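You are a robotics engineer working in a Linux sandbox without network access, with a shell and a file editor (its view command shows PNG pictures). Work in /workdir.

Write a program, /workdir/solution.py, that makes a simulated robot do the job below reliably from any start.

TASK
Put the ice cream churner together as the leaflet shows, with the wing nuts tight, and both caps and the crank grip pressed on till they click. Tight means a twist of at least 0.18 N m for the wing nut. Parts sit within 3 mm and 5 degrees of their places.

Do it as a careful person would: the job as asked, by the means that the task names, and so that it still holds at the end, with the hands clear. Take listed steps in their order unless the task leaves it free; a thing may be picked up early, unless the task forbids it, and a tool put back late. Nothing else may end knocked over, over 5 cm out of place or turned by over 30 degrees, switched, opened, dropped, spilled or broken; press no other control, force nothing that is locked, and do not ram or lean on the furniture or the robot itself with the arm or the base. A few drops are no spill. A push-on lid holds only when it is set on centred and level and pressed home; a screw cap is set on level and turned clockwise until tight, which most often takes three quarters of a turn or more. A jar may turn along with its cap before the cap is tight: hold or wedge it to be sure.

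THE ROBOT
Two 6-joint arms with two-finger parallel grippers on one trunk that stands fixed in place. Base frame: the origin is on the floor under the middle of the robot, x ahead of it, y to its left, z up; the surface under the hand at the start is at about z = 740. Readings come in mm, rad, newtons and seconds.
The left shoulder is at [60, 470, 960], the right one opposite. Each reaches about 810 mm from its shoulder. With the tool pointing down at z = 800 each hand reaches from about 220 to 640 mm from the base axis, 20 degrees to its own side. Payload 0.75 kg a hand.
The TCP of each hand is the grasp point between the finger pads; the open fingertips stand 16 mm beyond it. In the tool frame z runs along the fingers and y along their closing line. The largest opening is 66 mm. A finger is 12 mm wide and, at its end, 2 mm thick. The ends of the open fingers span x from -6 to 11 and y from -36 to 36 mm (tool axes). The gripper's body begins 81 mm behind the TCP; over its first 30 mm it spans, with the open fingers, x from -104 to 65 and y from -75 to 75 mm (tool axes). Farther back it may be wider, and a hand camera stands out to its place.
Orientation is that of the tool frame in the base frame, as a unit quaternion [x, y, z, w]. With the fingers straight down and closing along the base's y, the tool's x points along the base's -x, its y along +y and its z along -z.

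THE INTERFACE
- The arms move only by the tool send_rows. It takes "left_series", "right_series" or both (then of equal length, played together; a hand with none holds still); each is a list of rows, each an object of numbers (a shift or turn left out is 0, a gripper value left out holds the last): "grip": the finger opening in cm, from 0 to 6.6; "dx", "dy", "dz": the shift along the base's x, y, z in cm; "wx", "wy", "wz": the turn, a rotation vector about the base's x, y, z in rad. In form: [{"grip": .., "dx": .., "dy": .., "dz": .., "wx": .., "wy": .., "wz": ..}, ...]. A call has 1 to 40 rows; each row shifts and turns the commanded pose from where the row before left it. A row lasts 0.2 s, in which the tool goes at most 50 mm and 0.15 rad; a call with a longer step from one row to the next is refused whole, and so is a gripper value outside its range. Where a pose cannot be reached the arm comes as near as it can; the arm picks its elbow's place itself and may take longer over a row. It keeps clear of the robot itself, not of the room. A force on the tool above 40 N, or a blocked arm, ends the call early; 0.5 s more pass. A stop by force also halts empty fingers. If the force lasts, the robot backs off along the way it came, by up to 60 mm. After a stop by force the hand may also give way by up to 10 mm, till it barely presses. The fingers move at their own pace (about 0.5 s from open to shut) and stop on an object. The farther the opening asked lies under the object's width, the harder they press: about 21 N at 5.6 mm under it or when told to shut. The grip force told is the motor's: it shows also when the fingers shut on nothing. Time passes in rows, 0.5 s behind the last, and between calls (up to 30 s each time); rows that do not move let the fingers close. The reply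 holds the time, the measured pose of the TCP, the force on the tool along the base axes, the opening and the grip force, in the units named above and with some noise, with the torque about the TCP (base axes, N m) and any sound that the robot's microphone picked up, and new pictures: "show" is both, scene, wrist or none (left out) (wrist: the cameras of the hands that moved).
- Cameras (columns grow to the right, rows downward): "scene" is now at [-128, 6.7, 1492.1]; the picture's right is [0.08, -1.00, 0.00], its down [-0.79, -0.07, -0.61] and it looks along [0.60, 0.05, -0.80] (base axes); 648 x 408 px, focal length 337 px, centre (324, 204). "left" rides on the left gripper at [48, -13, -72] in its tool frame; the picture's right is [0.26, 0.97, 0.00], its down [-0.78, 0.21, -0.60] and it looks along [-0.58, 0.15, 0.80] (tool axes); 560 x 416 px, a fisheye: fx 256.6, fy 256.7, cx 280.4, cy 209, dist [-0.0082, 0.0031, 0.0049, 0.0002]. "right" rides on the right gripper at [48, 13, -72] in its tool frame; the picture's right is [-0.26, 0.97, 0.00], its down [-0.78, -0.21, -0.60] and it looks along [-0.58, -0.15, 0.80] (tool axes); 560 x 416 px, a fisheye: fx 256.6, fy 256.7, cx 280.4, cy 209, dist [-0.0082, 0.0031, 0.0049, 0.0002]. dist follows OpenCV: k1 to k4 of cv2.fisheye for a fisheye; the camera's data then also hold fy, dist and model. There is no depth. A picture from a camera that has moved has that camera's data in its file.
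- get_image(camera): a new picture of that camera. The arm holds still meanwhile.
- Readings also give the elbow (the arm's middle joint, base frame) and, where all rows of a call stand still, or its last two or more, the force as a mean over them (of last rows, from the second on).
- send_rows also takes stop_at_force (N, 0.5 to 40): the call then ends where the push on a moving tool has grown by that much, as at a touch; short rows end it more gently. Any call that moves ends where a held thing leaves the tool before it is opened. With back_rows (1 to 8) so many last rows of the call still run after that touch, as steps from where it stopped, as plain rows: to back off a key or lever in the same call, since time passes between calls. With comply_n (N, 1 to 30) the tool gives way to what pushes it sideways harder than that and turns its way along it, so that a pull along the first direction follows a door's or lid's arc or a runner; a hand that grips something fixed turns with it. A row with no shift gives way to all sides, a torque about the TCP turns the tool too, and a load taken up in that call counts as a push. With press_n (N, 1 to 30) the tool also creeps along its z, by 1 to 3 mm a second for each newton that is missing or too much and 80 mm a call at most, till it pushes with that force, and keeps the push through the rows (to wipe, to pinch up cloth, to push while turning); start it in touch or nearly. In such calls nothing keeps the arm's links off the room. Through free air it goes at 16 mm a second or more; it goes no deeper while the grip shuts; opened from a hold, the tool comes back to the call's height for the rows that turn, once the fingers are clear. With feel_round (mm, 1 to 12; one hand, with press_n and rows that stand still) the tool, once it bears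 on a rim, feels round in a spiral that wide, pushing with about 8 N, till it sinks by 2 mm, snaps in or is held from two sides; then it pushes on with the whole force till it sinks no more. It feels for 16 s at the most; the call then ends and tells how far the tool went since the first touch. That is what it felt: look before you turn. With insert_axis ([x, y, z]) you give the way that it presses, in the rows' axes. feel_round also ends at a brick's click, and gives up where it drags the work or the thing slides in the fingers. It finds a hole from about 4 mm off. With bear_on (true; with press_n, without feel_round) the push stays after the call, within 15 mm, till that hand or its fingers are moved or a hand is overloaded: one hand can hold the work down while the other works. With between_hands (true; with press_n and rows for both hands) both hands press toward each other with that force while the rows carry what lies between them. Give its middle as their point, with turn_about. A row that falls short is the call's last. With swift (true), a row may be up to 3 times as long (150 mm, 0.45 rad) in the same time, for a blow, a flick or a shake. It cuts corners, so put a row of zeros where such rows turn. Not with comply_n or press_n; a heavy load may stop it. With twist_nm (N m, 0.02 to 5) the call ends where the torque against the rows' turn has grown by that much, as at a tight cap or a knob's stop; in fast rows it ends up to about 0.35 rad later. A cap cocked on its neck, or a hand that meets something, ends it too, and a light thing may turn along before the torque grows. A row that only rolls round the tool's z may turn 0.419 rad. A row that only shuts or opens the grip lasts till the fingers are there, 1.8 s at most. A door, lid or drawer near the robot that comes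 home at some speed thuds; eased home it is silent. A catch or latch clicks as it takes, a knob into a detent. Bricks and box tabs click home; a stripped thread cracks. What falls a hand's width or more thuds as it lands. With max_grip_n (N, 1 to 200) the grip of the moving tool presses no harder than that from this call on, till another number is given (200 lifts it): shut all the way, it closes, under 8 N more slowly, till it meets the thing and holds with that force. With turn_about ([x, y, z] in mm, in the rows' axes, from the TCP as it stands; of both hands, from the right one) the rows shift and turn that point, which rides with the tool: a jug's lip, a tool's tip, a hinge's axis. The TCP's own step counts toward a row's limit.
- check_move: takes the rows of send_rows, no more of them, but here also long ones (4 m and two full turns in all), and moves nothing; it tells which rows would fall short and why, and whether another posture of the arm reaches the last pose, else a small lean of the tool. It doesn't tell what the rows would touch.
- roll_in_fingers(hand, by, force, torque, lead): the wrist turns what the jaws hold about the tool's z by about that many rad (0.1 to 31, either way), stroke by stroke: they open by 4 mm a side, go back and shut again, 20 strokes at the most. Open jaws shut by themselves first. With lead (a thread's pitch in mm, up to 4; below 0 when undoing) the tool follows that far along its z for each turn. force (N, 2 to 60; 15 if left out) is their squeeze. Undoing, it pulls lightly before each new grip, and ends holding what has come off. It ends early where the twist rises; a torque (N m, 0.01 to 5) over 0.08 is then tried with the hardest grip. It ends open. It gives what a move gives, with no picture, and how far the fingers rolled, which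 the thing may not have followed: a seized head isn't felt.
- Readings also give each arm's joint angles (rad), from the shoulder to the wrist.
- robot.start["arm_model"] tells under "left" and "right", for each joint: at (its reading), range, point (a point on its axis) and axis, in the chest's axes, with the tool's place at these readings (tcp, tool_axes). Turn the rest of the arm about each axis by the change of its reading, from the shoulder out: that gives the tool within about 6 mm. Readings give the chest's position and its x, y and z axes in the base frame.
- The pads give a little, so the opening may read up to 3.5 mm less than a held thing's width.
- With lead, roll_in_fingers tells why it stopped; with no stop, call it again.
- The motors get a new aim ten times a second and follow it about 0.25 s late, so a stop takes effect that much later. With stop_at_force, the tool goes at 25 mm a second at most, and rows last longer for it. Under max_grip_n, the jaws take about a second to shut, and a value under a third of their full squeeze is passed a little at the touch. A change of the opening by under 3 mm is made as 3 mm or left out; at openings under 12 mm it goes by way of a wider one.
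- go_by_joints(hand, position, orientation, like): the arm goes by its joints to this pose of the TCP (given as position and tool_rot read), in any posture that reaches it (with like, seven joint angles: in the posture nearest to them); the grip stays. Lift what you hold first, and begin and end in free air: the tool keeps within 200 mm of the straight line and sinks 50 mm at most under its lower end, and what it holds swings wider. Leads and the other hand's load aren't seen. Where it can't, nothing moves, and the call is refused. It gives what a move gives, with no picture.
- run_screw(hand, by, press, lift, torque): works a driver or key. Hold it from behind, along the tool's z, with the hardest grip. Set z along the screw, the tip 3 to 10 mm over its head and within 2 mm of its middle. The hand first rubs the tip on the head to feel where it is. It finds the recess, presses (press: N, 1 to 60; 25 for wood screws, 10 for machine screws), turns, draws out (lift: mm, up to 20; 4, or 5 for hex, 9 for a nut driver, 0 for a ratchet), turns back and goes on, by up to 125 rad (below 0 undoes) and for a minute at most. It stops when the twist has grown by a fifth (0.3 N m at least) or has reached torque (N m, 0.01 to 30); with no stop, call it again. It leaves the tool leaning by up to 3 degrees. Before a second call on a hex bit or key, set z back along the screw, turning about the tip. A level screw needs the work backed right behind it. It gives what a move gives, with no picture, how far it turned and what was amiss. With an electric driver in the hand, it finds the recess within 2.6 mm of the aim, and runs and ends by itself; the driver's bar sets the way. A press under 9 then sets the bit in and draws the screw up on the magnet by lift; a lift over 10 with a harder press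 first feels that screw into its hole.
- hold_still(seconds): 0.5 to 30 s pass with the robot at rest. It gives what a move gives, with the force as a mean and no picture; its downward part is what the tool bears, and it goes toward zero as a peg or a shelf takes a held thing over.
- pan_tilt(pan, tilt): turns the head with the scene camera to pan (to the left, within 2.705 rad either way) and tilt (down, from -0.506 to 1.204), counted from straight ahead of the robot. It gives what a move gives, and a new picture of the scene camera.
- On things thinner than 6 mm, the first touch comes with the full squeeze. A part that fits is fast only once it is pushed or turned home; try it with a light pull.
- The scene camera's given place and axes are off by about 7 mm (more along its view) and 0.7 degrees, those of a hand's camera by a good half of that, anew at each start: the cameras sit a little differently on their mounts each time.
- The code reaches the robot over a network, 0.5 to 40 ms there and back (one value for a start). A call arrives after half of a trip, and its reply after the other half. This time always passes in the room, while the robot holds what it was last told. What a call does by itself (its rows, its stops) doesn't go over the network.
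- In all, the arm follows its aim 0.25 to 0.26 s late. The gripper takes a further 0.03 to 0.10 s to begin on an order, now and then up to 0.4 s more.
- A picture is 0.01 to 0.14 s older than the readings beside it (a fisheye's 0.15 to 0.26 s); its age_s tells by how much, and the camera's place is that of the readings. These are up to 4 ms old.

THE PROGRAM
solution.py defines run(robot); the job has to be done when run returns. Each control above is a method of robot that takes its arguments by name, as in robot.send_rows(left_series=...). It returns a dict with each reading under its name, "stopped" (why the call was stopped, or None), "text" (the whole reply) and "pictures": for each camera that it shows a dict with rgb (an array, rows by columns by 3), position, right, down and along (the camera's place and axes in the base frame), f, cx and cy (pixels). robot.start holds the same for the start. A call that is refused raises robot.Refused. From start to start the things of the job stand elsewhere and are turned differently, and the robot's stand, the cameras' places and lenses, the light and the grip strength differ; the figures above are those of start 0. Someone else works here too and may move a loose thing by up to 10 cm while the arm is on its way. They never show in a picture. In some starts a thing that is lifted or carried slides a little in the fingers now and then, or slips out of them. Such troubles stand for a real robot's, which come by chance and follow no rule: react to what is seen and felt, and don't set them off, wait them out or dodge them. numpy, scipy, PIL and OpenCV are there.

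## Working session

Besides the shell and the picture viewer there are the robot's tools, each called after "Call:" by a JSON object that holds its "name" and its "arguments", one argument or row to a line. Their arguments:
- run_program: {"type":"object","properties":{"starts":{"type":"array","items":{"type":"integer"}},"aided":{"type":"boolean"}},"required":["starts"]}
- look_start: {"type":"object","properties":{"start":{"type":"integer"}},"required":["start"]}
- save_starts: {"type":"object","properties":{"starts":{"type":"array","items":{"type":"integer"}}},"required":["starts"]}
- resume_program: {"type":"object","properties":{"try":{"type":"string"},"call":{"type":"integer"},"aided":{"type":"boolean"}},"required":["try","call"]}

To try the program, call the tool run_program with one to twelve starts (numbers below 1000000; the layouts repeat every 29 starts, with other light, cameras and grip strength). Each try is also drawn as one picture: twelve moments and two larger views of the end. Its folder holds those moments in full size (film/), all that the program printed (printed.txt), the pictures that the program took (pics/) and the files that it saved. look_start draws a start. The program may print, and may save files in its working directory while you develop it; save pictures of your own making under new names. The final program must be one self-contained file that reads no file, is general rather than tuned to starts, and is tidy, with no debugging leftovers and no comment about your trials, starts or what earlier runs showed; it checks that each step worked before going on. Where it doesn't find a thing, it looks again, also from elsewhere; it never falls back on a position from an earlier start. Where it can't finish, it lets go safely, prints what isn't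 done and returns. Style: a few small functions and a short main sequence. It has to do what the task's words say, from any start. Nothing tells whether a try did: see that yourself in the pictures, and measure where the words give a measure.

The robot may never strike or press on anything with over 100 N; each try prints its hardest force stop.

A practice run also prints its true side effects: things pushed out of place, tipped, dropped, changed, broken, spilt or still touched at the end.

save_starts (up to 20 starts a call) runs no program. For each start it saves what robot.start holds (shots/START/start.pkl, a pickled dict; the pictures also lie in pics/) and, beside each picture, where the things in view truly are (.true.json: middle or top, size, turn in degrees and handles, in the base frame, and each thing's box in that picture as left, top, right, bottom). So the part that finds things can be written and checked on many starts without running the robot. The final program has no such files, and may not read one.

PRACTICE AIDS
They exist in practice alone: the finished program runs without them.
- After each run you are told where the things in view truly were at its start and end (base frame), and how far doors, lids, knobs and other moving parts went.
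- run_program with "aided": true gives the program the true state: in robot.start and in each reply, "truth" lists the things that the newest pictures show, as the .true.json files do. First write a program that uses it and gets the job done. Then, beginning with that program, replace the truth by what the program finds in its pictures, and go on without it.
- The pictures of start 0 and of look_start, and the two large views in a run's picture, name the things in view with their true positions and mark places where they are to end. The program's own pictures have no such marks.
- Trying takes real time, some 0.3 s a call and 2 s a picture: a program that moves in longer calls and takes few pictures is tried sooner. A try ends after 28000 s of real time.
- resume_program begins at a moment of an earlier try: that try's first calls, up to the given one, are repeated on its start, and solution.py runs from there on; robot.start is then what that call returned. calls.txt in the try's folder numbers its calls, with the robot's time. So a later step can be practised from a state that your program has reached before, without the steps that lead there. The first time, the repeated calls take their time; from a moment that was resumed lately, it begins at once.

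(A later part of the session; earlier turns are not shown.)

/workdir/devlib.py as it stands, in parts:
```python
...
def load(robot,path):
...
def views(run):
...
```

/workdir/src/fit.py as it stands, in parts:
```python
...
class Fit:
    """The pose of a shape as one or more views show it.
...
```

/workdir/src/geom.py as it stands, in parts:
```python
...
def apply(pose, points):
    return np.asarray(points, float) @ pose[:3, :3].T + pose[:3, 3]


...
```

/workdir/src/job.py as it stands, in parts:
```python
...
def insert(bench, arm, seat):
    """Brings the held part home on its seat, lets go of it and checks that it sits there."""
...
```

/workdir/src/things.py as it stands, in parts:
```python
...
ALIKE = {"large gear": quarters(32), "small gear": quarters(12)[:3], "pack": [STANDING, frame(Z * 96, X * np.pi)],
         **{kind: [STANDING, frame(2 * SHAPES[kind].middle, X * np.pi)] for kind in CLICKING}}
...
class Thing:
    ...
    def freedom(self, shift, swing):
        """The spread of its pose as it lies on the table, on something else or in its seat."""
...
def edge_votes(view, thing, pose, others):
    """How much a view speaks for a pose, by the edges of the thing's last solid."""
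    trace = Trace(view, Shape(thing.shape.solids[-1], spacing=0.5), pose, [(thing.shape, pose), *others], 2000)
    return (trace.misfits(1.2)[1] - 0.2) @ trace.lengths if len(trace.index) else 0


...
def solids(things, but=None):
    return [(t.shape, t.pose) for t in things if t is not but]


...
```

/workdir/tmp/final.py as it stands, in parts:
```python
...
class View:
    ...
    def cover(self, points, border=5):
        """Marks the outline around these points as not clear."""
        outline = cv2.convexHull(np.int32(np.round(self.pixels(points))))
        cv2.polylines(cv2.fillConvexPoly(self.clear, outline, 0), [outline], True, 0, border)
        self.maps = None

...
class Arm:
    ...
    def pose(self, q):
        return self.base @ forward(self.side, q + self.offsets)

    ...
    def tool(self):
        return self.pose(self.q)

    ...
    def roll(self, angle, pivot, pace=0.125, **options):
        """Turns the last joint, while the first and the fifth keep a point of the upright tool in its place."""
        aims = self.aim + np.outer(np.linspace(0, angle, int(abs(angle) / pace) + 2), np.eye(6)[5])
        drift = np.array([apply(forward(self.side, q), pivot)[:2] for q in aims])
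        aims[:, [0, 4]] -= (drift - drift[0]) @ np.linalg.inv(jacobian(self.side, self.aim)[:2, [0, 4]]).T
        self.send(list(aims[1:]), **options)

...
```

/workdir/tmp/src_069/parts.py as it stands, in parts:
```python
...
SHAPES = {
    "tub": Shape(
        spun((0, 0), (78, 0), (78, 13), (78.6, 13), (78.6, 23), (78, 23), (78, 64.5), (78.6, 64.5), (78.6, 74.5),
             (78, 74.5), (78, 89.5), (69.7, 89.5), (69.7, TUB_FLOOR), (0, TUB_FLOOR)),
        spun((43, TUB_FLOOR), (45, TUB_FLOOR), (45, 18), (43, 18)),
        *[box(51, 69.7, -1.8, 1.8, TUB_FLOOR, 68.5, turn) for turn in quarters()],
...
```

```bash
cd /workdir; cat src/parts.py; cat src/arm.py
```

```text
from shapes import *


# ---------------------------------------------------------------- the parts (mm, each standing as it is fitted)

POST, POST_TOP, TUB_FLOOR = 90.0, 150.0, 11.7
AXLE, CRANK, STUB = np.array([0, -55.4]), np.array([29.0, 0]), np.array([56.4, 0, 97.9])


def pin(radius, low, high, at=(0, 0), taper=4.0):
    return spun((0, low), (radius, low), (radius, high - taper), (0.45 * radius, high), (0, high), at=at)


def teeth(count, tip, root, phase=0.0):
    flank = [(root, 2.1), ((root + tip) / 2, 1.8), (tip, 0.8)]
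    corners = [(r, -w) for r, w in flank] + flank[::-1]
    return [polar(r, phase + 2 * np.pi * k / count + w / r) for k in range(count) for r, w in corners]


def square(half):
    return [(half, half), (-half, half), (-half, -half), (half, -half)]


def quarters(count=4):
    return [turned(Z, 2 * np.pi * k / count) for k in range(count)]


ARC = np.radians(np.linspace(-39.5, 39.5, 13))
WING = [(6.9, 2.6), (13, 6), (17, 16.2), (14.9, 20), (9.8, 19), (5.8, 11.8)]
SHAPES = {
    "tub": Shape(
        spun((0, 0), (78, 0), (78, 13), (78.6, 13), (78.6, 23), (78, 23), (78, 64.5), (78.6, 64.5), (78.6, 74.5),
             (78, 74.5), (78, 89.5), (69.7, 89.5), (69.7, TUB_FLOOR), (0, TUB_FLOOR)),
        spun((43, TUB_FLOOR), (45, TUB_FLOOR), (45, 18), (43, 18)),
        *[box(51, 69.7, -1.8, 1.8, TUB_FLOOR, 68.5, turn) for turn in quarters()],
        *[box(78, 100, -11, 11, 49, 85.5, turn) for turn in quarters(2)],
        *[rod(7, 85.5, POST_TOP, (x, 0)) for x in (POST, -POST)],
        *[pin(2.9, POST_TOP, 166, (x, 0), 2.5) for x in (POST, -POST)], spacing=2.5),
    "pack": Shape(Solid(np.r_[polar(67, ARC), polar(46, ARC[::-1])], (0, 96)), rod(5, 96, 99, STUB[:2]), spacing=2),
    "can": Shape(spun((0, 0), (42, 0), (42, 115), (41, 115), (41, 1.5), (0, 1.5)), spacing=2),
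    "dasher": Shape(
        rod(5, 0, 141), Solid(square(3), (141, 159)), pin(2.4, 159, 172, taper=2.3),
        *[box(29.5, 38, -1.5, 1.5, 0, 88.2, turn) for turn in quarters()],
        *[box(5, 29.5, -1.5, 1.5, low, high, turn) for turn in quarters()
          for low, high in ((0, 6.7), (39.7, 48), (81.3, 88.2))]),
    "lid": Shape(spun((5.4, 0), (40, 0), (40, 6), (44, 6), (44, 10), (12.7, 10), (12.7, 26), (5.4, 26))),
    "bridge": Shape(
        Solid([(-103, 17), (-103, -17), (-15, -17), (-15, -69.5), (15, -69.5), (15, -17), (103, -17), (103, 17)],
              (0, 8)),
        rod(8, 8, 9, AXLE), pin(4, 9, 38, AXLE), mark(circle(5.4), 8),
        *[mark(circle(3.4, at=(x, 0)), 8) for x in (POST, -POST)], spacing=1.2),
    "large gear": Shape(Solid(teeth(32, 42, 36.9, np.pi / 32), (0, 8)), rod(10.5, 8, 20), mark(circle(4.2), 20),
                        pin(2.9, 8, 28, CRANK), spacing=1.2),
    "small gear": Shape(Solid(teeth(12, 17, 12), (0, 8)), rod(9.5, 8, 20), mark(square(3.2), 20), spacing=0.8),
    "nut": Shape(spun((3.2, 0), (7.4, 0), (6.1, 11.2), (3.2, 11.2)),
                 *[Solid(WING, (-1.6, 1.6), turn @ turned(X, np.pi / 2)) for turn in quarters(2)], spacing=0.7),
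    "grip": Shape(spun((3, 0), (9.5, 0), (9.5, 43), (7.5, 45), (0, 45), (0, 20), (3, 20)), spacing=1),
    "black cap": Shape(rod(8.8, 0, 16, tip=2), spacing=0.8),
    "white cap": Shape(rod(7.5, 0, 16, tip=2), spacing=0.8),
    "rest": Shape(*[box(48.7, 61, -30, 30, 0, 12.5, turn) for turn in quarters(2)], box(-49, 49, -8.4, 8.4, 0, 3)),
}
from fit import *
from hand import *


# ---------------------------------------------------------------- one arm

STICKING = np.array([4.4, 11, 8, 3.5, 1.5, 6.5]) * 1e-3
STIFFNESS = np.array([70, 250, 230, 45, 70, 30]) * 1e3
OPEN = 66.0


class Trouble(Exception):
    """A step did not go as planned, and has to be begun anew."""


class Lost(Trouble):
    """Something may no longer be where it was thought to be."""


def read_joints(reply, side):
    """The joint angles, sharpened with the finer reading of the tool's place."""
    q = np.array(reply[side + "_joint angles"])[[0, 1, 3, 4, 5, 6]]
    q = q * np.where([1, 0, 0, 1, 0, 1], -SIDES[side], 1)
    tool = frame(reply[side + "_position"], Rotation.from_quat(reply[side + "_tool_rot"]).as_matrix())
    weights = np.repeat([20, 1700], 3)
    system = np.r_[jacobian(side, q) * weights[:, None], np.eye(6) * 1500]
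    return q + np.linalg.lstsq(system, np.r_[gap(forward(side, q), tool) * weights, np.zeros(6)], rcond=None)[0]


def eased(count):
    return (1 - np.cos(np.arange(1, count + 1) * np.pi / count)) / 2


class Arm:
    """Moves one arm by its true tool pose, making up for its joints' offsets, sag and friction."""

    def __init__(self, robot, side):
        self.robot, self.side = robot, side
        self.mount, self.trim = camera_mount(side), np.zeros(6)
        self.held = self.hold = self.pressed = None
        self.correct(np.zeros(12))
        self.note(robot.start)
        self.resync()

    def correct(self, errors):
        """Takes on the offsets of the six joints and the step by which the arm's base is off."""
        self.errors, self.offsets = errors, errors[:6]
        self.base = nudged(frame(shoulder(self.side)), errors[6:]) @ frame(-shoulder(self.side))

    def note(self, reply):
        self.reply, self.q, self.opening = reply, read_joints(reply, self.side), reply[self.side + "_opening"]
        self.stopped = reply.get("stopped") or ("out of reach" if "out of reach" in reply["text"] else None)
        if self.pressed and any(sound in reply["text"].partition("heard:")[2] for sound in ("snap", "click")):
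            self.pressed.seated = self.pressed.tight = True
        if self.stopped:
            self.aim, self.synced = self.q, False
            self.held = None if "left the tool" in self.stopped else self.held

    def resync(self):
        """Makes the commanded pose a known one again."""
        self.aim, self.synced = self.q + self.sag(self.q), True
        tool = forward(self.side, self.aim)
        with suppress(self.robot.Refused):
            self.note(self.robot.go_by_joints(hand=self.side, position=list(tool[:3, 3]),
                                              orientation=list(Rotation.from_matrix(tool[:3, :3]).as_quat())))

    def pose(self, q):
        return self.base @ forward(self.side, q + self.offsets)

    def angles(self, tools):
        return backward(self.side, inv(self.base) @ tools) - self.offsets

    @property
    def tool(self):
        return self.pose(self.q)

    def sag(self, q):
        reach = UPPER[2] * np.sin(q[1]) + UPPER[0] * np.cos(q[1])
        return self.trim - np.array([0, 10 + reach / 20, 10, 0, 3, 0]) * 1e-3

    def send(self, aims, grip=None, **options):
        rows = []
        for start, end in zip([self.aim, *aims], aims):
            pace = np.linalg.norm((jacobian(self.side, (start + end) / 2) @ (end - start)).reshape(2, 3), axis=1)
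            count = int((pace / (40, 0.13 if (end - start)[:5].any() else 0.41)).max()) + 1
            poses = [forward(self.side, q) for q in np.linspace(start, end, count + 1)]
            rows += [dict(zip(("dx", "dy", "dz", "wx", "wy", "wz"), gap(a, b) * np.repeat([0.1, 1], 3)))
                     for a, b in zip(poses, poses[1:])]
        if grip is not None:
            rows[0] = {**rows[0], "grip": np.clip(grip, 0, OPEN) / 10}
        self.aim = aims[-1]
        for start in range(0, len(rows), 40):
            self.note(self.robot.send_rows(**{self.side + "_series": rows[start:start + 40]}, **options))
            if self.stopped and "torque grew" not in self.stopped:
                raise Lost(self.stopped)

    def follow(self, path, **options):
        """Goes through the postures, leading each joint by its friction, and ends with the joints slack."""
        aims, at, way = [], self.q, np.zeros(6)
        for q in path:
            moves = abs(q - at) > 3e-3
            way, at = np.where(moves, np.sign(q - at), way), np.where(moves, q, at)
            aims.append(q + self.sag(q) + way * STICKING)
        self.send(aims + [aims[-1], path[-1] + self.sag(path[-1])], **options)

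    def alight(self, tool, within=0.8, tries=4, side=Z):
        """Comes exactly to a tool pose from one side: every joint arrives moving, so that its friction is known."""
        goal = self.angles(tool)
        moves = jacobian(self.side, goal + self.offsets)[:3]
        rise = np.array([5, 0, -8, 0, 0, 6]) * 1e-3
        rise[[1, 3, 4]] = np.linalg.solve(moves[:, [1, 3, 4]], 8 * side - moves @ rise)
        lead = np.sign(rise) * STICKING
        for _ in range(tries):
            end = goal + self.sag(goal) - lead
            self.send([end + (rise + 2 * lead) * share for share in (1.3, 1.3, 0.9, 0.6, 0.35, 0.2, 0.1, 0)])
            miss = gap(self.tool, tool)
            if miss[2] < -4 and self.reply[self.side + "_wrist_force"][2] > 15:
                raise Lost("the hand is held up")
            self.trim += np.clip(goal - self.q, -0.015, 0.015) * 0.5
            if norm(miss[:3] - 0.6 * side * (miss[:3] @ side)) < within:
                return

    def glide(self, *goals):
        """Goes by the joints from posture to posture."""
        if not self.synced:
            self.resync()
        path = []
        for start, goal in zip((self.q, *goals), goals):
            poses = [forward(self.side, q) for q in np.linspace(start, goal, 9)]
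            steps = np.array([gap(a, b) for a, b in zip(poses, poses[1:])]).reshape(8, 2, 3)
            count = int((np.linalg.norm(steps, axis=2) * 8 / (24, 0.075)).max()) + 2
            path += [start + (goal - start) * share for share in eased(count)]
        self.follow(path)

    def slide(self, tool, pace=12.0, **options):
        """Goes straight to a tool pose, by about pace mm a row."""
        start = self.tool
        step = gap(start, tool)
        count = int(max(norm(step[:3]) / pace, norm(step[3:]) / 0.06)) + 1
        self.follow([self.angles(nudged(start, step * share)) for share in eased(count)], **options)

    def trail(self, tools):
        """Goes slowly through evenly spaced tool poses."""
        steps = np.array([gap(a, b) for a, b in zip(tools, tools[1:])] + [np.zeros(6)])
        count = int((np.linalg.norm(steps.reshape(-1, 2, 3), axis=2).sum(0) / (9, 0.06)).max()) + 2
        places = eased(count) * (len(tools) - 1)
        self.follow([self.angles(nudged(tools[int(at)], steps[int(at)] * (at % 1))) for at in places])

    def press(self, tool, force, rock=0):
        """Pushes straight down at a tool pose, rocks to and fro under that load if asked, then eases off."""
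        q = self.angles(tool)
        loads = np.outer((0.15, 0.3, 0.45, 0.6, 0.75, 0.9, 1, 1, 1, 1, 1, 0.7, 0.4, 0.15), -force * Z)
        sways = level(polar(rock * np.tile((0.5, 1, 1), 8), np.repeat(np.arange(8) * 2.75, 3)), -force)
        loads = np.insert(loads, 9, sways[:None if rock else 0], 0)
        self.send(list(q + self.sag(q) + loads @ jacobian(self.side, q + self.offsets)[:3] / STIFFNESS))

    def roll(self, angle, pivot, pace=0.125, **options):
        """Turns the last joint, while the first and the fifth keep a point of the upright tool in its place."""
        aims = self.aim + np.outer(np.linspace(0, angle, int(abs(angle) / pace) + 2), np.eye(6)[5])
        drift = np.array([apply(forward(self.side, q), pivot)[:2] for q in aims])
        aims[:, [0, 4]] -= (drift - drift[0]) @ np.linalg.inv(jacobian(self.side, self.aim)[:2, [0, 4]]).T
        self.send(list(aims[1:]), **options)

    def grip(self, opening, force=200):
        self.send([self.aim] * 2, grip=opening, max_grip_n=force)

    def look(self):
        self.send([self.aim], show="wrist")
        view = View(self.reply["pictures"][self.side], self.tool @ self.mount)
        mask_fingers(view, self.mount, self.opening)
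        view.arm, view.q, view.tool = self, self.q, self.tool
        return view

    def over(self, heading, radius, height, tilt=0.0, roll=0.0, aside=0.0):
        """The posture that holds the tool so far out from the shoulder; headings count away from the middle."""
        s = SIDES[self.side]
        at = (*(shoulder(self.side)[:2] + polar(radius, heading * s)), height)
        return self.angles(tool_pose(at, (heading + aside) * s, tilt, roll * s))

    def home(self):
        return self.over(0.3, 260, 1080)
```

```bash
cd /workdir; for d in runs/052* runs/059* runs/069*; do echo "== $d: $(grep -c . $d/calls.txt) calls"; grep "Trying again" $d/printed.txt | sed 's/ @ [0-9]*//' | sort | uniq -c | sort -rn | cut -c1-170; done
```

```text
== runs/052_start46: 913 calls
== runs/052_start47: 429 calls
     12 Trying again: the fingers missed the pack's stub.
      1 Trying again: stopped in row 4 (left hand): the held thing left the tool; the commanded pose is now the measured one.
== runs/052_start48: 925 calls
      1 Trying again: the nut sits askew in the fingers.
== runs/052_start49: 1643 calls
     10 Trying again: the grip does not go in.
      1 Trying again: the lid is not where it was.
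      1 Trying again: the fingers missed the lid.
      1 Trying again: stopped in row 8 (right hand): the held thing left the tool; the commanded pose is now the measured one.
== runs/052_start50: 1354 calls
      7 Trying again: the white cap does not click.
      3 Trying again: the white cap is not on its pin.
      1 Trying again: the nut is not where it was.
      1 Trying again: the fingers missed the nut.
      1 Trying again: stopped in row 8 (right hand): the held thing left the tool; the commanded pose is now the measured one.
== runs/052_start51: 1166 calls
      3 Trying again: the pack lies otherwise than thought.
      3 Trying again: the fingers missed the pack's stub.
      1 Trying again: the large gear is not where it was.
      1 Trying again: stopped in row 7 (left hand): the held thing left the tool; the commanded pose is now the measured one.
      1 Trying again: stopped in row 6 (left hand): the held thing left the tool; the commanded pose is now the measured one.
== runs/059_start52: 1124 calls
      1 Trying again: the pack lies otherwise than thought.
      1 Trying again: the pack is not seen in the fingers.
      1 Trying again: the nut is not where it was.
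      1 Trying again: stopped in row 7 (left hand): the held thing left the tool; the commanded pose is now the measured one.
== runs/059_start53: 1082 calls
      3 Trying again: the pack does not go in.
      1 Trying again: the nut sits askew in the fingers.
== runs/059_start54: 998 calls
      1 Trying again: the grip lies otherwise than thought.
      1 Trying again: stopped in row 26 (right hand): the held thing left the tool; the commanded pose is now the measured one.
== runs/059_start55: 675 calls
     12 Trying again: there is no way to take the pack.
      1 Trying again: stopped in row 5 (right hand): the held thing left the tool; the commanded pose is now the measured one.
== runs/059_start57: 1023 calls
      1 Trying again: the nut is not where it was.
      1 Trying again: the fingers missed the nut.
== runs/059_start58: 688 calls
      7 Trying again: there is no way to take the pack.
      3 Trying again: the fingers missed the pack's stub.
      1 Trying again: the pack lies otherwise than thought.
      1 Trying again: the pack did not stand up.
      1 Trying again: the nut is not where it was.
      1 Trying again: stopped in row 15 (right hand): the held thing left the tool; the commanded pose is now the measured one.
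== runs/069_start59: 1495 calls
      8 Trying again: the grip is not to be seen.
      2 Trying again: the grip is not on its pin.
      2 Trying again: the grip does not click.
      1 Trying again: the large gear is not where it was.
      1 Trying again: the grip does not go in.
      1 Trying again: stopped in row 7 (left hand): the held thing left the tool; the commanded pose is now the measured one.
== runs/069_start60: 1007 calls
      1 Trying again: the nut is not where it was.
      1 Trying again: the grip lies otherwise than thought.
      1 Trying again: the fingers missed the nut.
      1 Trying again: the can is not where it was.
== runs/069_start61: 909 calls
== runs/069_start62: 1610 calls
     13 Trying again: the pack does not go in.
== runs/069_start63: 841 calls
== runs/069_start64: 1495 calls
      3 Trying again: the grip is not on its pin.
      3 Trying again: the grip does not go in.
      3 Trying again: the grip does not click.
      1 Trying again: the grip is not where it was.
      1 Trying again: the dasher does not go home.
```

```bash
cd /workdir; cat devlib.py; cat ed.py; sed -n 420,480p runs/071_start62/printed.txt | cut -c1-160; ls runs/071_start62 | head -80 | tr '\n' ' '
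```

```text
"""dev: counting robot, state save/load"""
import sys,os; os.environ['OMP_NUM_THREADS']='1'; os.environ['OPENBLAS_NUM_THREADS']='1'
sys.path.insert(0,'/workdir/src')
import pickle, numpy as np
np.set_printoptions(precision=2,suppress=True,linewidth=170)
DEG=np.array([1,1,1,57.3,57.3,57.3])
class Counted:
    def __init__(s,robot,n=0): s.__dict__.update(r=robot,n=n,start=robot.start,Refused=robot.Refused)
    def __getattr__(s,k):
        f=getattr(s.r,k)
        def call(**kw):
            s.n+=1
            if s.n>getattr(Counted,'LIMIT',1e9): raise SystemExit('call limit')
            return f(**kw)
        return call
class Saver(pickle.Pickler):
    def persistent_id(s,o):
        from shapes import Shape
        from parts import SHAPES
        if isinstance(o,Counted): return 'robot'
        if isinstance(o,Shape):
            for k,v in SHAPES.items():
                if v is o: return k
def save(robot,name,state):
    with open(f'{name}.state','wb') as f: Saver(f).dump((robot.n,state))
    print('saved',name,'call',robot.n)
def load(robot,path):
    from parts import SHAPES
    r=Counted(robot) if robot else None
    class L(pickle.Unpickler):
        def persistent_load(s,k): return r if k=='robot' else SHAPES[k]
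    n,state=L(open('/workdir/runs/'+path+'.state','rb')).load()
    if r: r.n=n
    if hasattr(state,'things'): state.__dict__.setdefault('clues',[]); import itertools; state.depths=itertools.cycle((1.2,2.2,0.4)); state.__dict__.setdefault('drags',0); state.__dict__.setdefault('site',state.all('tub')[0].pose); [a.__dict__.setdefault('pressed',None) for a in state.arms]
    return r,state
def truth(robot,*names):
    r=robot.get_image(camera='scene')
    for t in r['truth']['things'] if isinstance(r['truth'],dict) else r['truth']:
        if any(n in t['name'] for n in names): print('TRUE',{k:t[k] for k in t if k not in('box','size')})
def log_views(bench):
    """every wrist view goes to views.pkl with the calibrated poses"""
    from arm import Arm
    plain=Arm.look
    def look(arm):
        v=plain(arm)
        with open('views.pkl','ab') as f:
            pickle.dump(dict(n=arm.robot.n,side=arm.side,picture=v.picture,pose=v.pose,tool=v.tool,mount=arm.mount,opening=arm.opening,q=arm.q,
                 held=arm.held and arm.held.kind,hold=arm.hold,things=[(t.kind,t.pose) for t in bench.things],truth=arm.reply.get('truth')),f)
        return v
    Arm.look=look
    send=Arm.send
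    def logged(arm,aims,*a,**k):
        q0=arm.q
        held=arm.held and arm.held.kind
        try: send(arm,aims,*a,**k)
        finally:
            r=arm.reply
            if 'heard:' in r['text']: print('  HEARD',arm.robot.n,r['text'].partition('heard:')[2])
            with open('sends.pkl','ab') as f:
                pickle.dump(dict(n=arm.robot.n,side=arm.side,aims=aims,q0=q0,q=arm.q,t=r['t'],w=np.r_[r[arm.side+'_wrist_force'],r[arm.side+'_moment']],held=held,stopped=arm.stopped,trim=arm.trim.copy(),text=r['text']),f)
    Arm.send=logged
def records(path):
    out=[]
    with open(f'/workdir/runs/{path}.pkl','rb') as f:
        while True:
            try: out.append(pickle.load(f))
            except EOFError: return out
def views(run):
    from view import View
    from hand import mask_fingers
    out={}
    with open(f'/workdir/runs/{run}/views.pkl','rb') as f:
        while True:
            try: d=pickle.load(f)
            except EOFError: return out
            v=View(d['picture'],d['pose']); mask_fingers(v,d['mount'],d['opening']); v.__dict__.update({k:d[k] for k in d if k not in('picture','pose')}); out[d['n']]=v
def world(s):
    """calibrated survey of run 015: arms, table, things, views"""
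    from c8 import offline
    from parts import SHAPES
    class L(pickle.Unpickler):
        def persistent_load(s,k): return SHAPES[k]
    arms,table,things,poses=L(open(f'/workdir/tmp/w{s}.pkl','rb')).load()
    _,V=offline(s)
    for v,p in zip(V,poses): v.pose=p
    return arms,table,things,V
def hooks(r,troubles):
    import job,time
    count=[0]; t0=time.time(); last=[-1]
    def keep(bench):
        if r.n!=last[0]:
            last[0]=r.n
            with open(f'm{r.n}.state','wb') as f: Saver(f).dump((r.n,bench))
            import resource; print('STATE',r.n,'real %.0f s cpu %.0f s rss %d'%(time.time()-t0,time.process_time(),resource.getrusage(0).ru_maxrss/1000),flush=True)
    def say(*a,**k):
        print(*a,'@',r.n,flush=True)
        if a and str(a[0]).startswith('Trying') and 'otherwise' not in a[0]:
            count[0]+=1
            if count[0]>troubles: raise SystemExit
    job.keep=keep; job.print=say
def dev_run(robot,troubles=10):
    """full job with logging; gives up after so many troubles"""
    import job
    r=Counted(robot); hooks(r,troubles)
    def watch(bench):
        log_views(bench)
        print('things',[(t.kind,float(round(t.score,2))) for t in bench.things])
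    job.watch=watch
    try: job.run(r)
    except SystemExit: print('GAVE UP (dev limit)')
def dev_resume(robot,path,troubles=5,upto=None,lost=False):
    """the rest of the job from a saved state"""
    import job
    r,bench=load(robot,path); log_views(bench); hooks(r,troubles)
    steps=list(job.SEATS)
    try:
        if lost: bench.take_stock()
        for k in steps:
            if not job.persist(bench,k): print('FAILED',k); break
            if k==upto: break
        for arm in bench.arms: bench.travel(arm,arm.home())
    except SystemExit: print('GAVE UP (dev limit)')
def load_at(robot,path,call):
    """a saved state, with the arms as they were after a later call of that run"""
    r,bench=load(robot,path); r.n=call
    for arm in bench.arms:
        R=[d for d in records(path.split('/')[0]+'/sends') if d['side']==arm.side and d['n']<=call]
        arm.note(robot.start)
        if R: arm.aim,arm.trim=R[-1]['aims'][-1],R[-1]['trim']
    return r,bench
def true_packs(reply):
    T=reply['truth']['things'] if isinstance(reply['truth'],dict) else reply['truth']
    return [t for t in T if 'pack' in t['name']]
def edit(name,*pairs):
    s=open(f'/workdir/src/{name}.py').read()
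    for a,b in pairs:
        if isinstance(a,tuple):
            i=s.index(a[0]); j=s.index(a[1],i) if a[1] else len(s); s=s[:i]+b+s[j:]
        else:
            assert s.count(a)==1,(name,a,s.count(a)); s=s.replace(a,b)
    open(f'/workdir/src/{name}.py','w').write(s)
  home [ 0.51  0.38  0.05 -0.24  0.13  0.  ]
  churner 0.58 [ 0.32  0.33 -0.26 -0.    0.   -0.01] 
  see 803 large gear 0.77 [ 0.05  0.07 -0.21 -0.01  0.   -0.02]
STATE 803 real 1849 s cpu 121 s rss 427
  churner 0.6 [ 0.03  0.58 -0.37 -0.01  0.03 -0.02] 
  see 809 large gear 0.71 [ 0.12  0.06 -0.45  0.01 -0.02 -0.03]
  crank [-35.17 -29.25  91.13 -28.03 -27.68] -9.84 -51.21
  see 811 grip 0.74 [ 0.37  0.2   0.06 -0.   -0.01  0.02]
  peek 811 right 1.83 [148.19  62.42] [-0.99  0.17 -0.  ]
  see 814 grip 0.73 [-1.82  0.76 -0.86 -0.05 -0.02  0.49]
  peek 814 right 4.89 [270.57 107.76] [-0.99  0.16 -0.  ]
carry 814 grip right 2.03 [ 629.16 -282.87  748.69]
  see 818 grip 0.73 [ 2.72 -1.24  1.11 -0.02 -0.03 -0.58]
  shut 17.6 19 [0.52 0.03 2.28] 21.1
  hold 825 0.7 [-0.23 -1.09 -0.02 -0.41  0.18 -0.08] 17.6
  hold 827 0.72 [ 0.08 -0.    0.2   0.12 -0.03  0.17] 17.6
  hold 829 0.73 [-0.11 -0.02  0.01 -0.03  0.15  0.26] 17.6
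  hold 831 0.79 [ 0.15  0.16 -0.28  0.09 -0.3  -0.  ] 17.6
  churner 0.59 [-1.22 -0.33 -0.1  -0.    0.    0.2 ] 
  see 831 large gear 0.72 [ 0.1  -0.07  0.35  0.02  0.04  0.04]
  hold 833 0.8 [-0.01 -0.01  0.02  0.    0.04 -0.02] 17.6
  over 24 [-0.84 -0.53 22.6  -0.65  0.4  -0.05]
  sink 11.0 [ 0.56 -0.26 10.33 -0.16  0.45 -0.21] [1.0, 1.1, -0.3]
  HEARD 836  snap
  press (14,) [ 0.49 -1.13 -1.73 -0.44  0.09 -0.07] True
  churner 0.52 [-0.18  0.6  -0.03  0.   -0.01  0.3 ] 
  see 840 grip 0.76 [-0.24  0.25 -0.54  0.02  0.04 -0.  ]
STATE 840 real 1951 s cpu 125 s rss 427
carry 840 black cap right 0.29 [ 527.08 -330.89  748.  ]
  see 843 black cap 0.75 [-0.87 -0.12  0.78 -0.03  0.04 -0.  ]
  shut 17.0 17.6 [ 0.25 -0.24  0.97] 21.0
  hold 851 0.64 [-0.46  0.69 -0.8  -0.08  0.31  0.1 ] 17.0
  hold 853 0.68 [ 0.   -0.04 -0.02 -0.03 -0.01  0.07] 17.0
  hold 855 0.7 [ 0.02  0.   -0.02 -0.02 -0.   -0.04] 17.0
  hold 857 0.64 [-0.04  0.05  0.07  0.01  0.01  0.05] 17.0
  churner 0.52 [ 0.38 -1.21  0.31 -0.02  0.01 -0.22] 
  see 857 bridge 0.68 [ 0.13 -0.24  0.12 -0.25  0.24 -0.2 ]
  hold 861 0.63 [0.03 0.06 0.05 0.01 0.01 0.05] 17.0
  over 12 [ 0.46 -0.05 11.57 -0.04  0.06  0.21]
  sink 1.0 [ 0.56 -0.14  1.76 -0.23  0.04 -0.2 ] [0.5, 0.3, -0.3]
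  press (14,) [ 0.17 -0.06  0.86 -0.14  0.13 -0.15] False
  HEARD 865  snap
  press (20,) [ 0.15  0.34 -0.26  0.02  0.07 -0.15] True
  churner 0.51 [-0.2   0.27  0.11 -0.    0.01  0.2 ] 
  see 869 black cap 0.75 [ 0.18  0.28  0.16 -0.02 -0.03  0.  ]
STATE 869 real 2036 s cpu 128 s rss 427
carry 869 white cap right 0.29 [ 468.78 -341.38  748.  ]
  see 872 white cap 0.02 [ 0.05  0.05  0.    0.   -0.    0.  ]
  see 872 white cap 0.03 [ 7.27  2.03  0.03  0.   -0.    0.  ]
Trying again: the white cap is not where it was. @ 872
  churner 0.45 [ 0.88  0.5   0.58 -0.04 -0.05 -1.06] 
stock [('rest', 0.63)]
  found white cap 0.56 [ 639.79 -520.68  748.  ] 0.0
STATE 909 real 2152 s cpu 141 s rss 427
carry 909 white cap right 0.43 [ 639.79 -520.68  748.  ]
  see 912 white cap 0.75 [ 0.09  1.2   0.02  0.01 -0.    0.  ]
  shut 14.0 15 [0.8  0.69 1.32] 21.2
  hold 919 0.69 [ 0.12  0.65 -0.58  0.03  0.45  0.17] 14.0
  hold 921 0.71 [-0.09 -0.04  0.17 -0.02  0.01  0.05] 14.0
  hold 923 0.74 [-0.11 -0.06  0.15 -0.03  0.02  0.04] 14.0
  hold 925 0.67 [ 0.02 -0.03  0.07  0.01 -0.01 -0.03] 14.0
calls.txt film film.png m109.state m143.state m179.state m217.state m241.state m275.state m305.state m337.state m370.state m39.state m402.state m425.state m454.state m566.state m589.state m61.state m616.state m643.state m746.state m775.state m803.state m82.state m840.state m869.state m909.state m936.state m96.state pics printed.txt sends.pkl solution.py views.pkl 
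```

```bash
cd /workdir; cat > tmp/k1.py <<'E'
import sys; sys.path.insert(0,'/workdir')
from devlib import *
import job
from things import *
def test(run,state,calls,drop=False):
    _,b=load(None,f'{run}/{state}'); V=views(run)
    for cs in calls:
        vs=[V[c] for c in cs]
        things=[Thing(k,p) for k,p in vs[-1].things]
        gear=[t for t in things if t.kind=='large gear'][0]
        if vs[-1].held:
            for v in vs:
                for solid in SHAPES[v.held].solids: v.cover(apply(v.tool@inv(v.hold),solid.ends[:,0]),3)
            things=[t for t in things if t.kind!=vs[-1].held]
        fit=Fit(vs,gear.shape,gear.pose,gear.freedom(1,.1),solids(things,gear)); gear.pose=fit.pose
        votes=np.array([sum(edge_votes(v,gear,p,solids(things,gear)) for v in vs) for p in gear.pose@ALIKE['large gear']])
        print(run,cs,'score %.2f'%fit.score,np.round(np.roll(votes,5)[:11]),'max',votes.argmax(),round(votes.max(),1))
test('071_start62','m840',[[827,829,831],[833],[840],[853,855,857],[869],[921,923,925]])
print(sorted(views('071_start59')))
test('071_start59','m822',[[807,809,811],[814],[822],[825,827]])
E
OMP_NUM_THREADS=1 python3 tmp/k1.py 2>&1 | tail -20 | cut -c1-250
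```

```text
071_start62 [827, 829, 831] score 0.72 [ -8. -10. -17. -15.  -6.  18. -14. -15. -18. -16. -22.] max 0 17.6
071_start62 [833] score 0.78 [ 0. -2. -7. -6.  0.  0.  0.  0.  0. -2. -7.] max 0 0.0
071_start62 [840] score 0.74 [-12. -11.  -9.  -4.   0.   0.   0.  -5.  -9. -12. -11.] max 0 0.0
071_start62 [853, 855, 857] score 0.73 [-22. -15.  -7.  -2.   0.   0.   0. -11. -22. -23. -22.] max 0 0.0
071_start62 [869] score 0.77 [ -9.  -8.  -9.  -2.   0.   0.   0.  -3.  -7.  -9. -11.] max 0 0.0
071_start62 [921, 923, 925] score 0.77 [ -2.  -5.  -8.  -7.   0.   0.   1. -12. -22. -25. -32.] max 1 0.9
[43, 51, 54, 61, 66, 73, 76, 83, 87, 97, 100, 107, 109, 111, 116, 124, 128, 131, 138, 140, 146, 149, 157, 161, 164, 174, 177, 184, 188, 195, 198, 200, 206, 214, 218, 221, 228, 230, 237, 242, 250, 252, 254, 256, 262, 270, 274, 278, 285, 287, 289, 292,
071_start59 [807, 809, 811] score 0.67 [-28. -25.  56. -25. -21. -19. -21. -22. -21. -14. -15.] max 29 56.1
071_start59 [814] score 0.73 [-12.  -9.  10.  -5.  -3.   0.   0.   0.   0.   0.   0.] max 29 9.8
071_start59 [822] score 0.76 [-9. -6.  5.  0. -0.  0.  0.  0. -2. -3. -9.] max 29 5.2
071_start59 [825, 827] score 0.74 [-10.  -8.  15.  -2.  -3.   0.   0.  -7. -20. -21. -22.] max 29 15.5
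```

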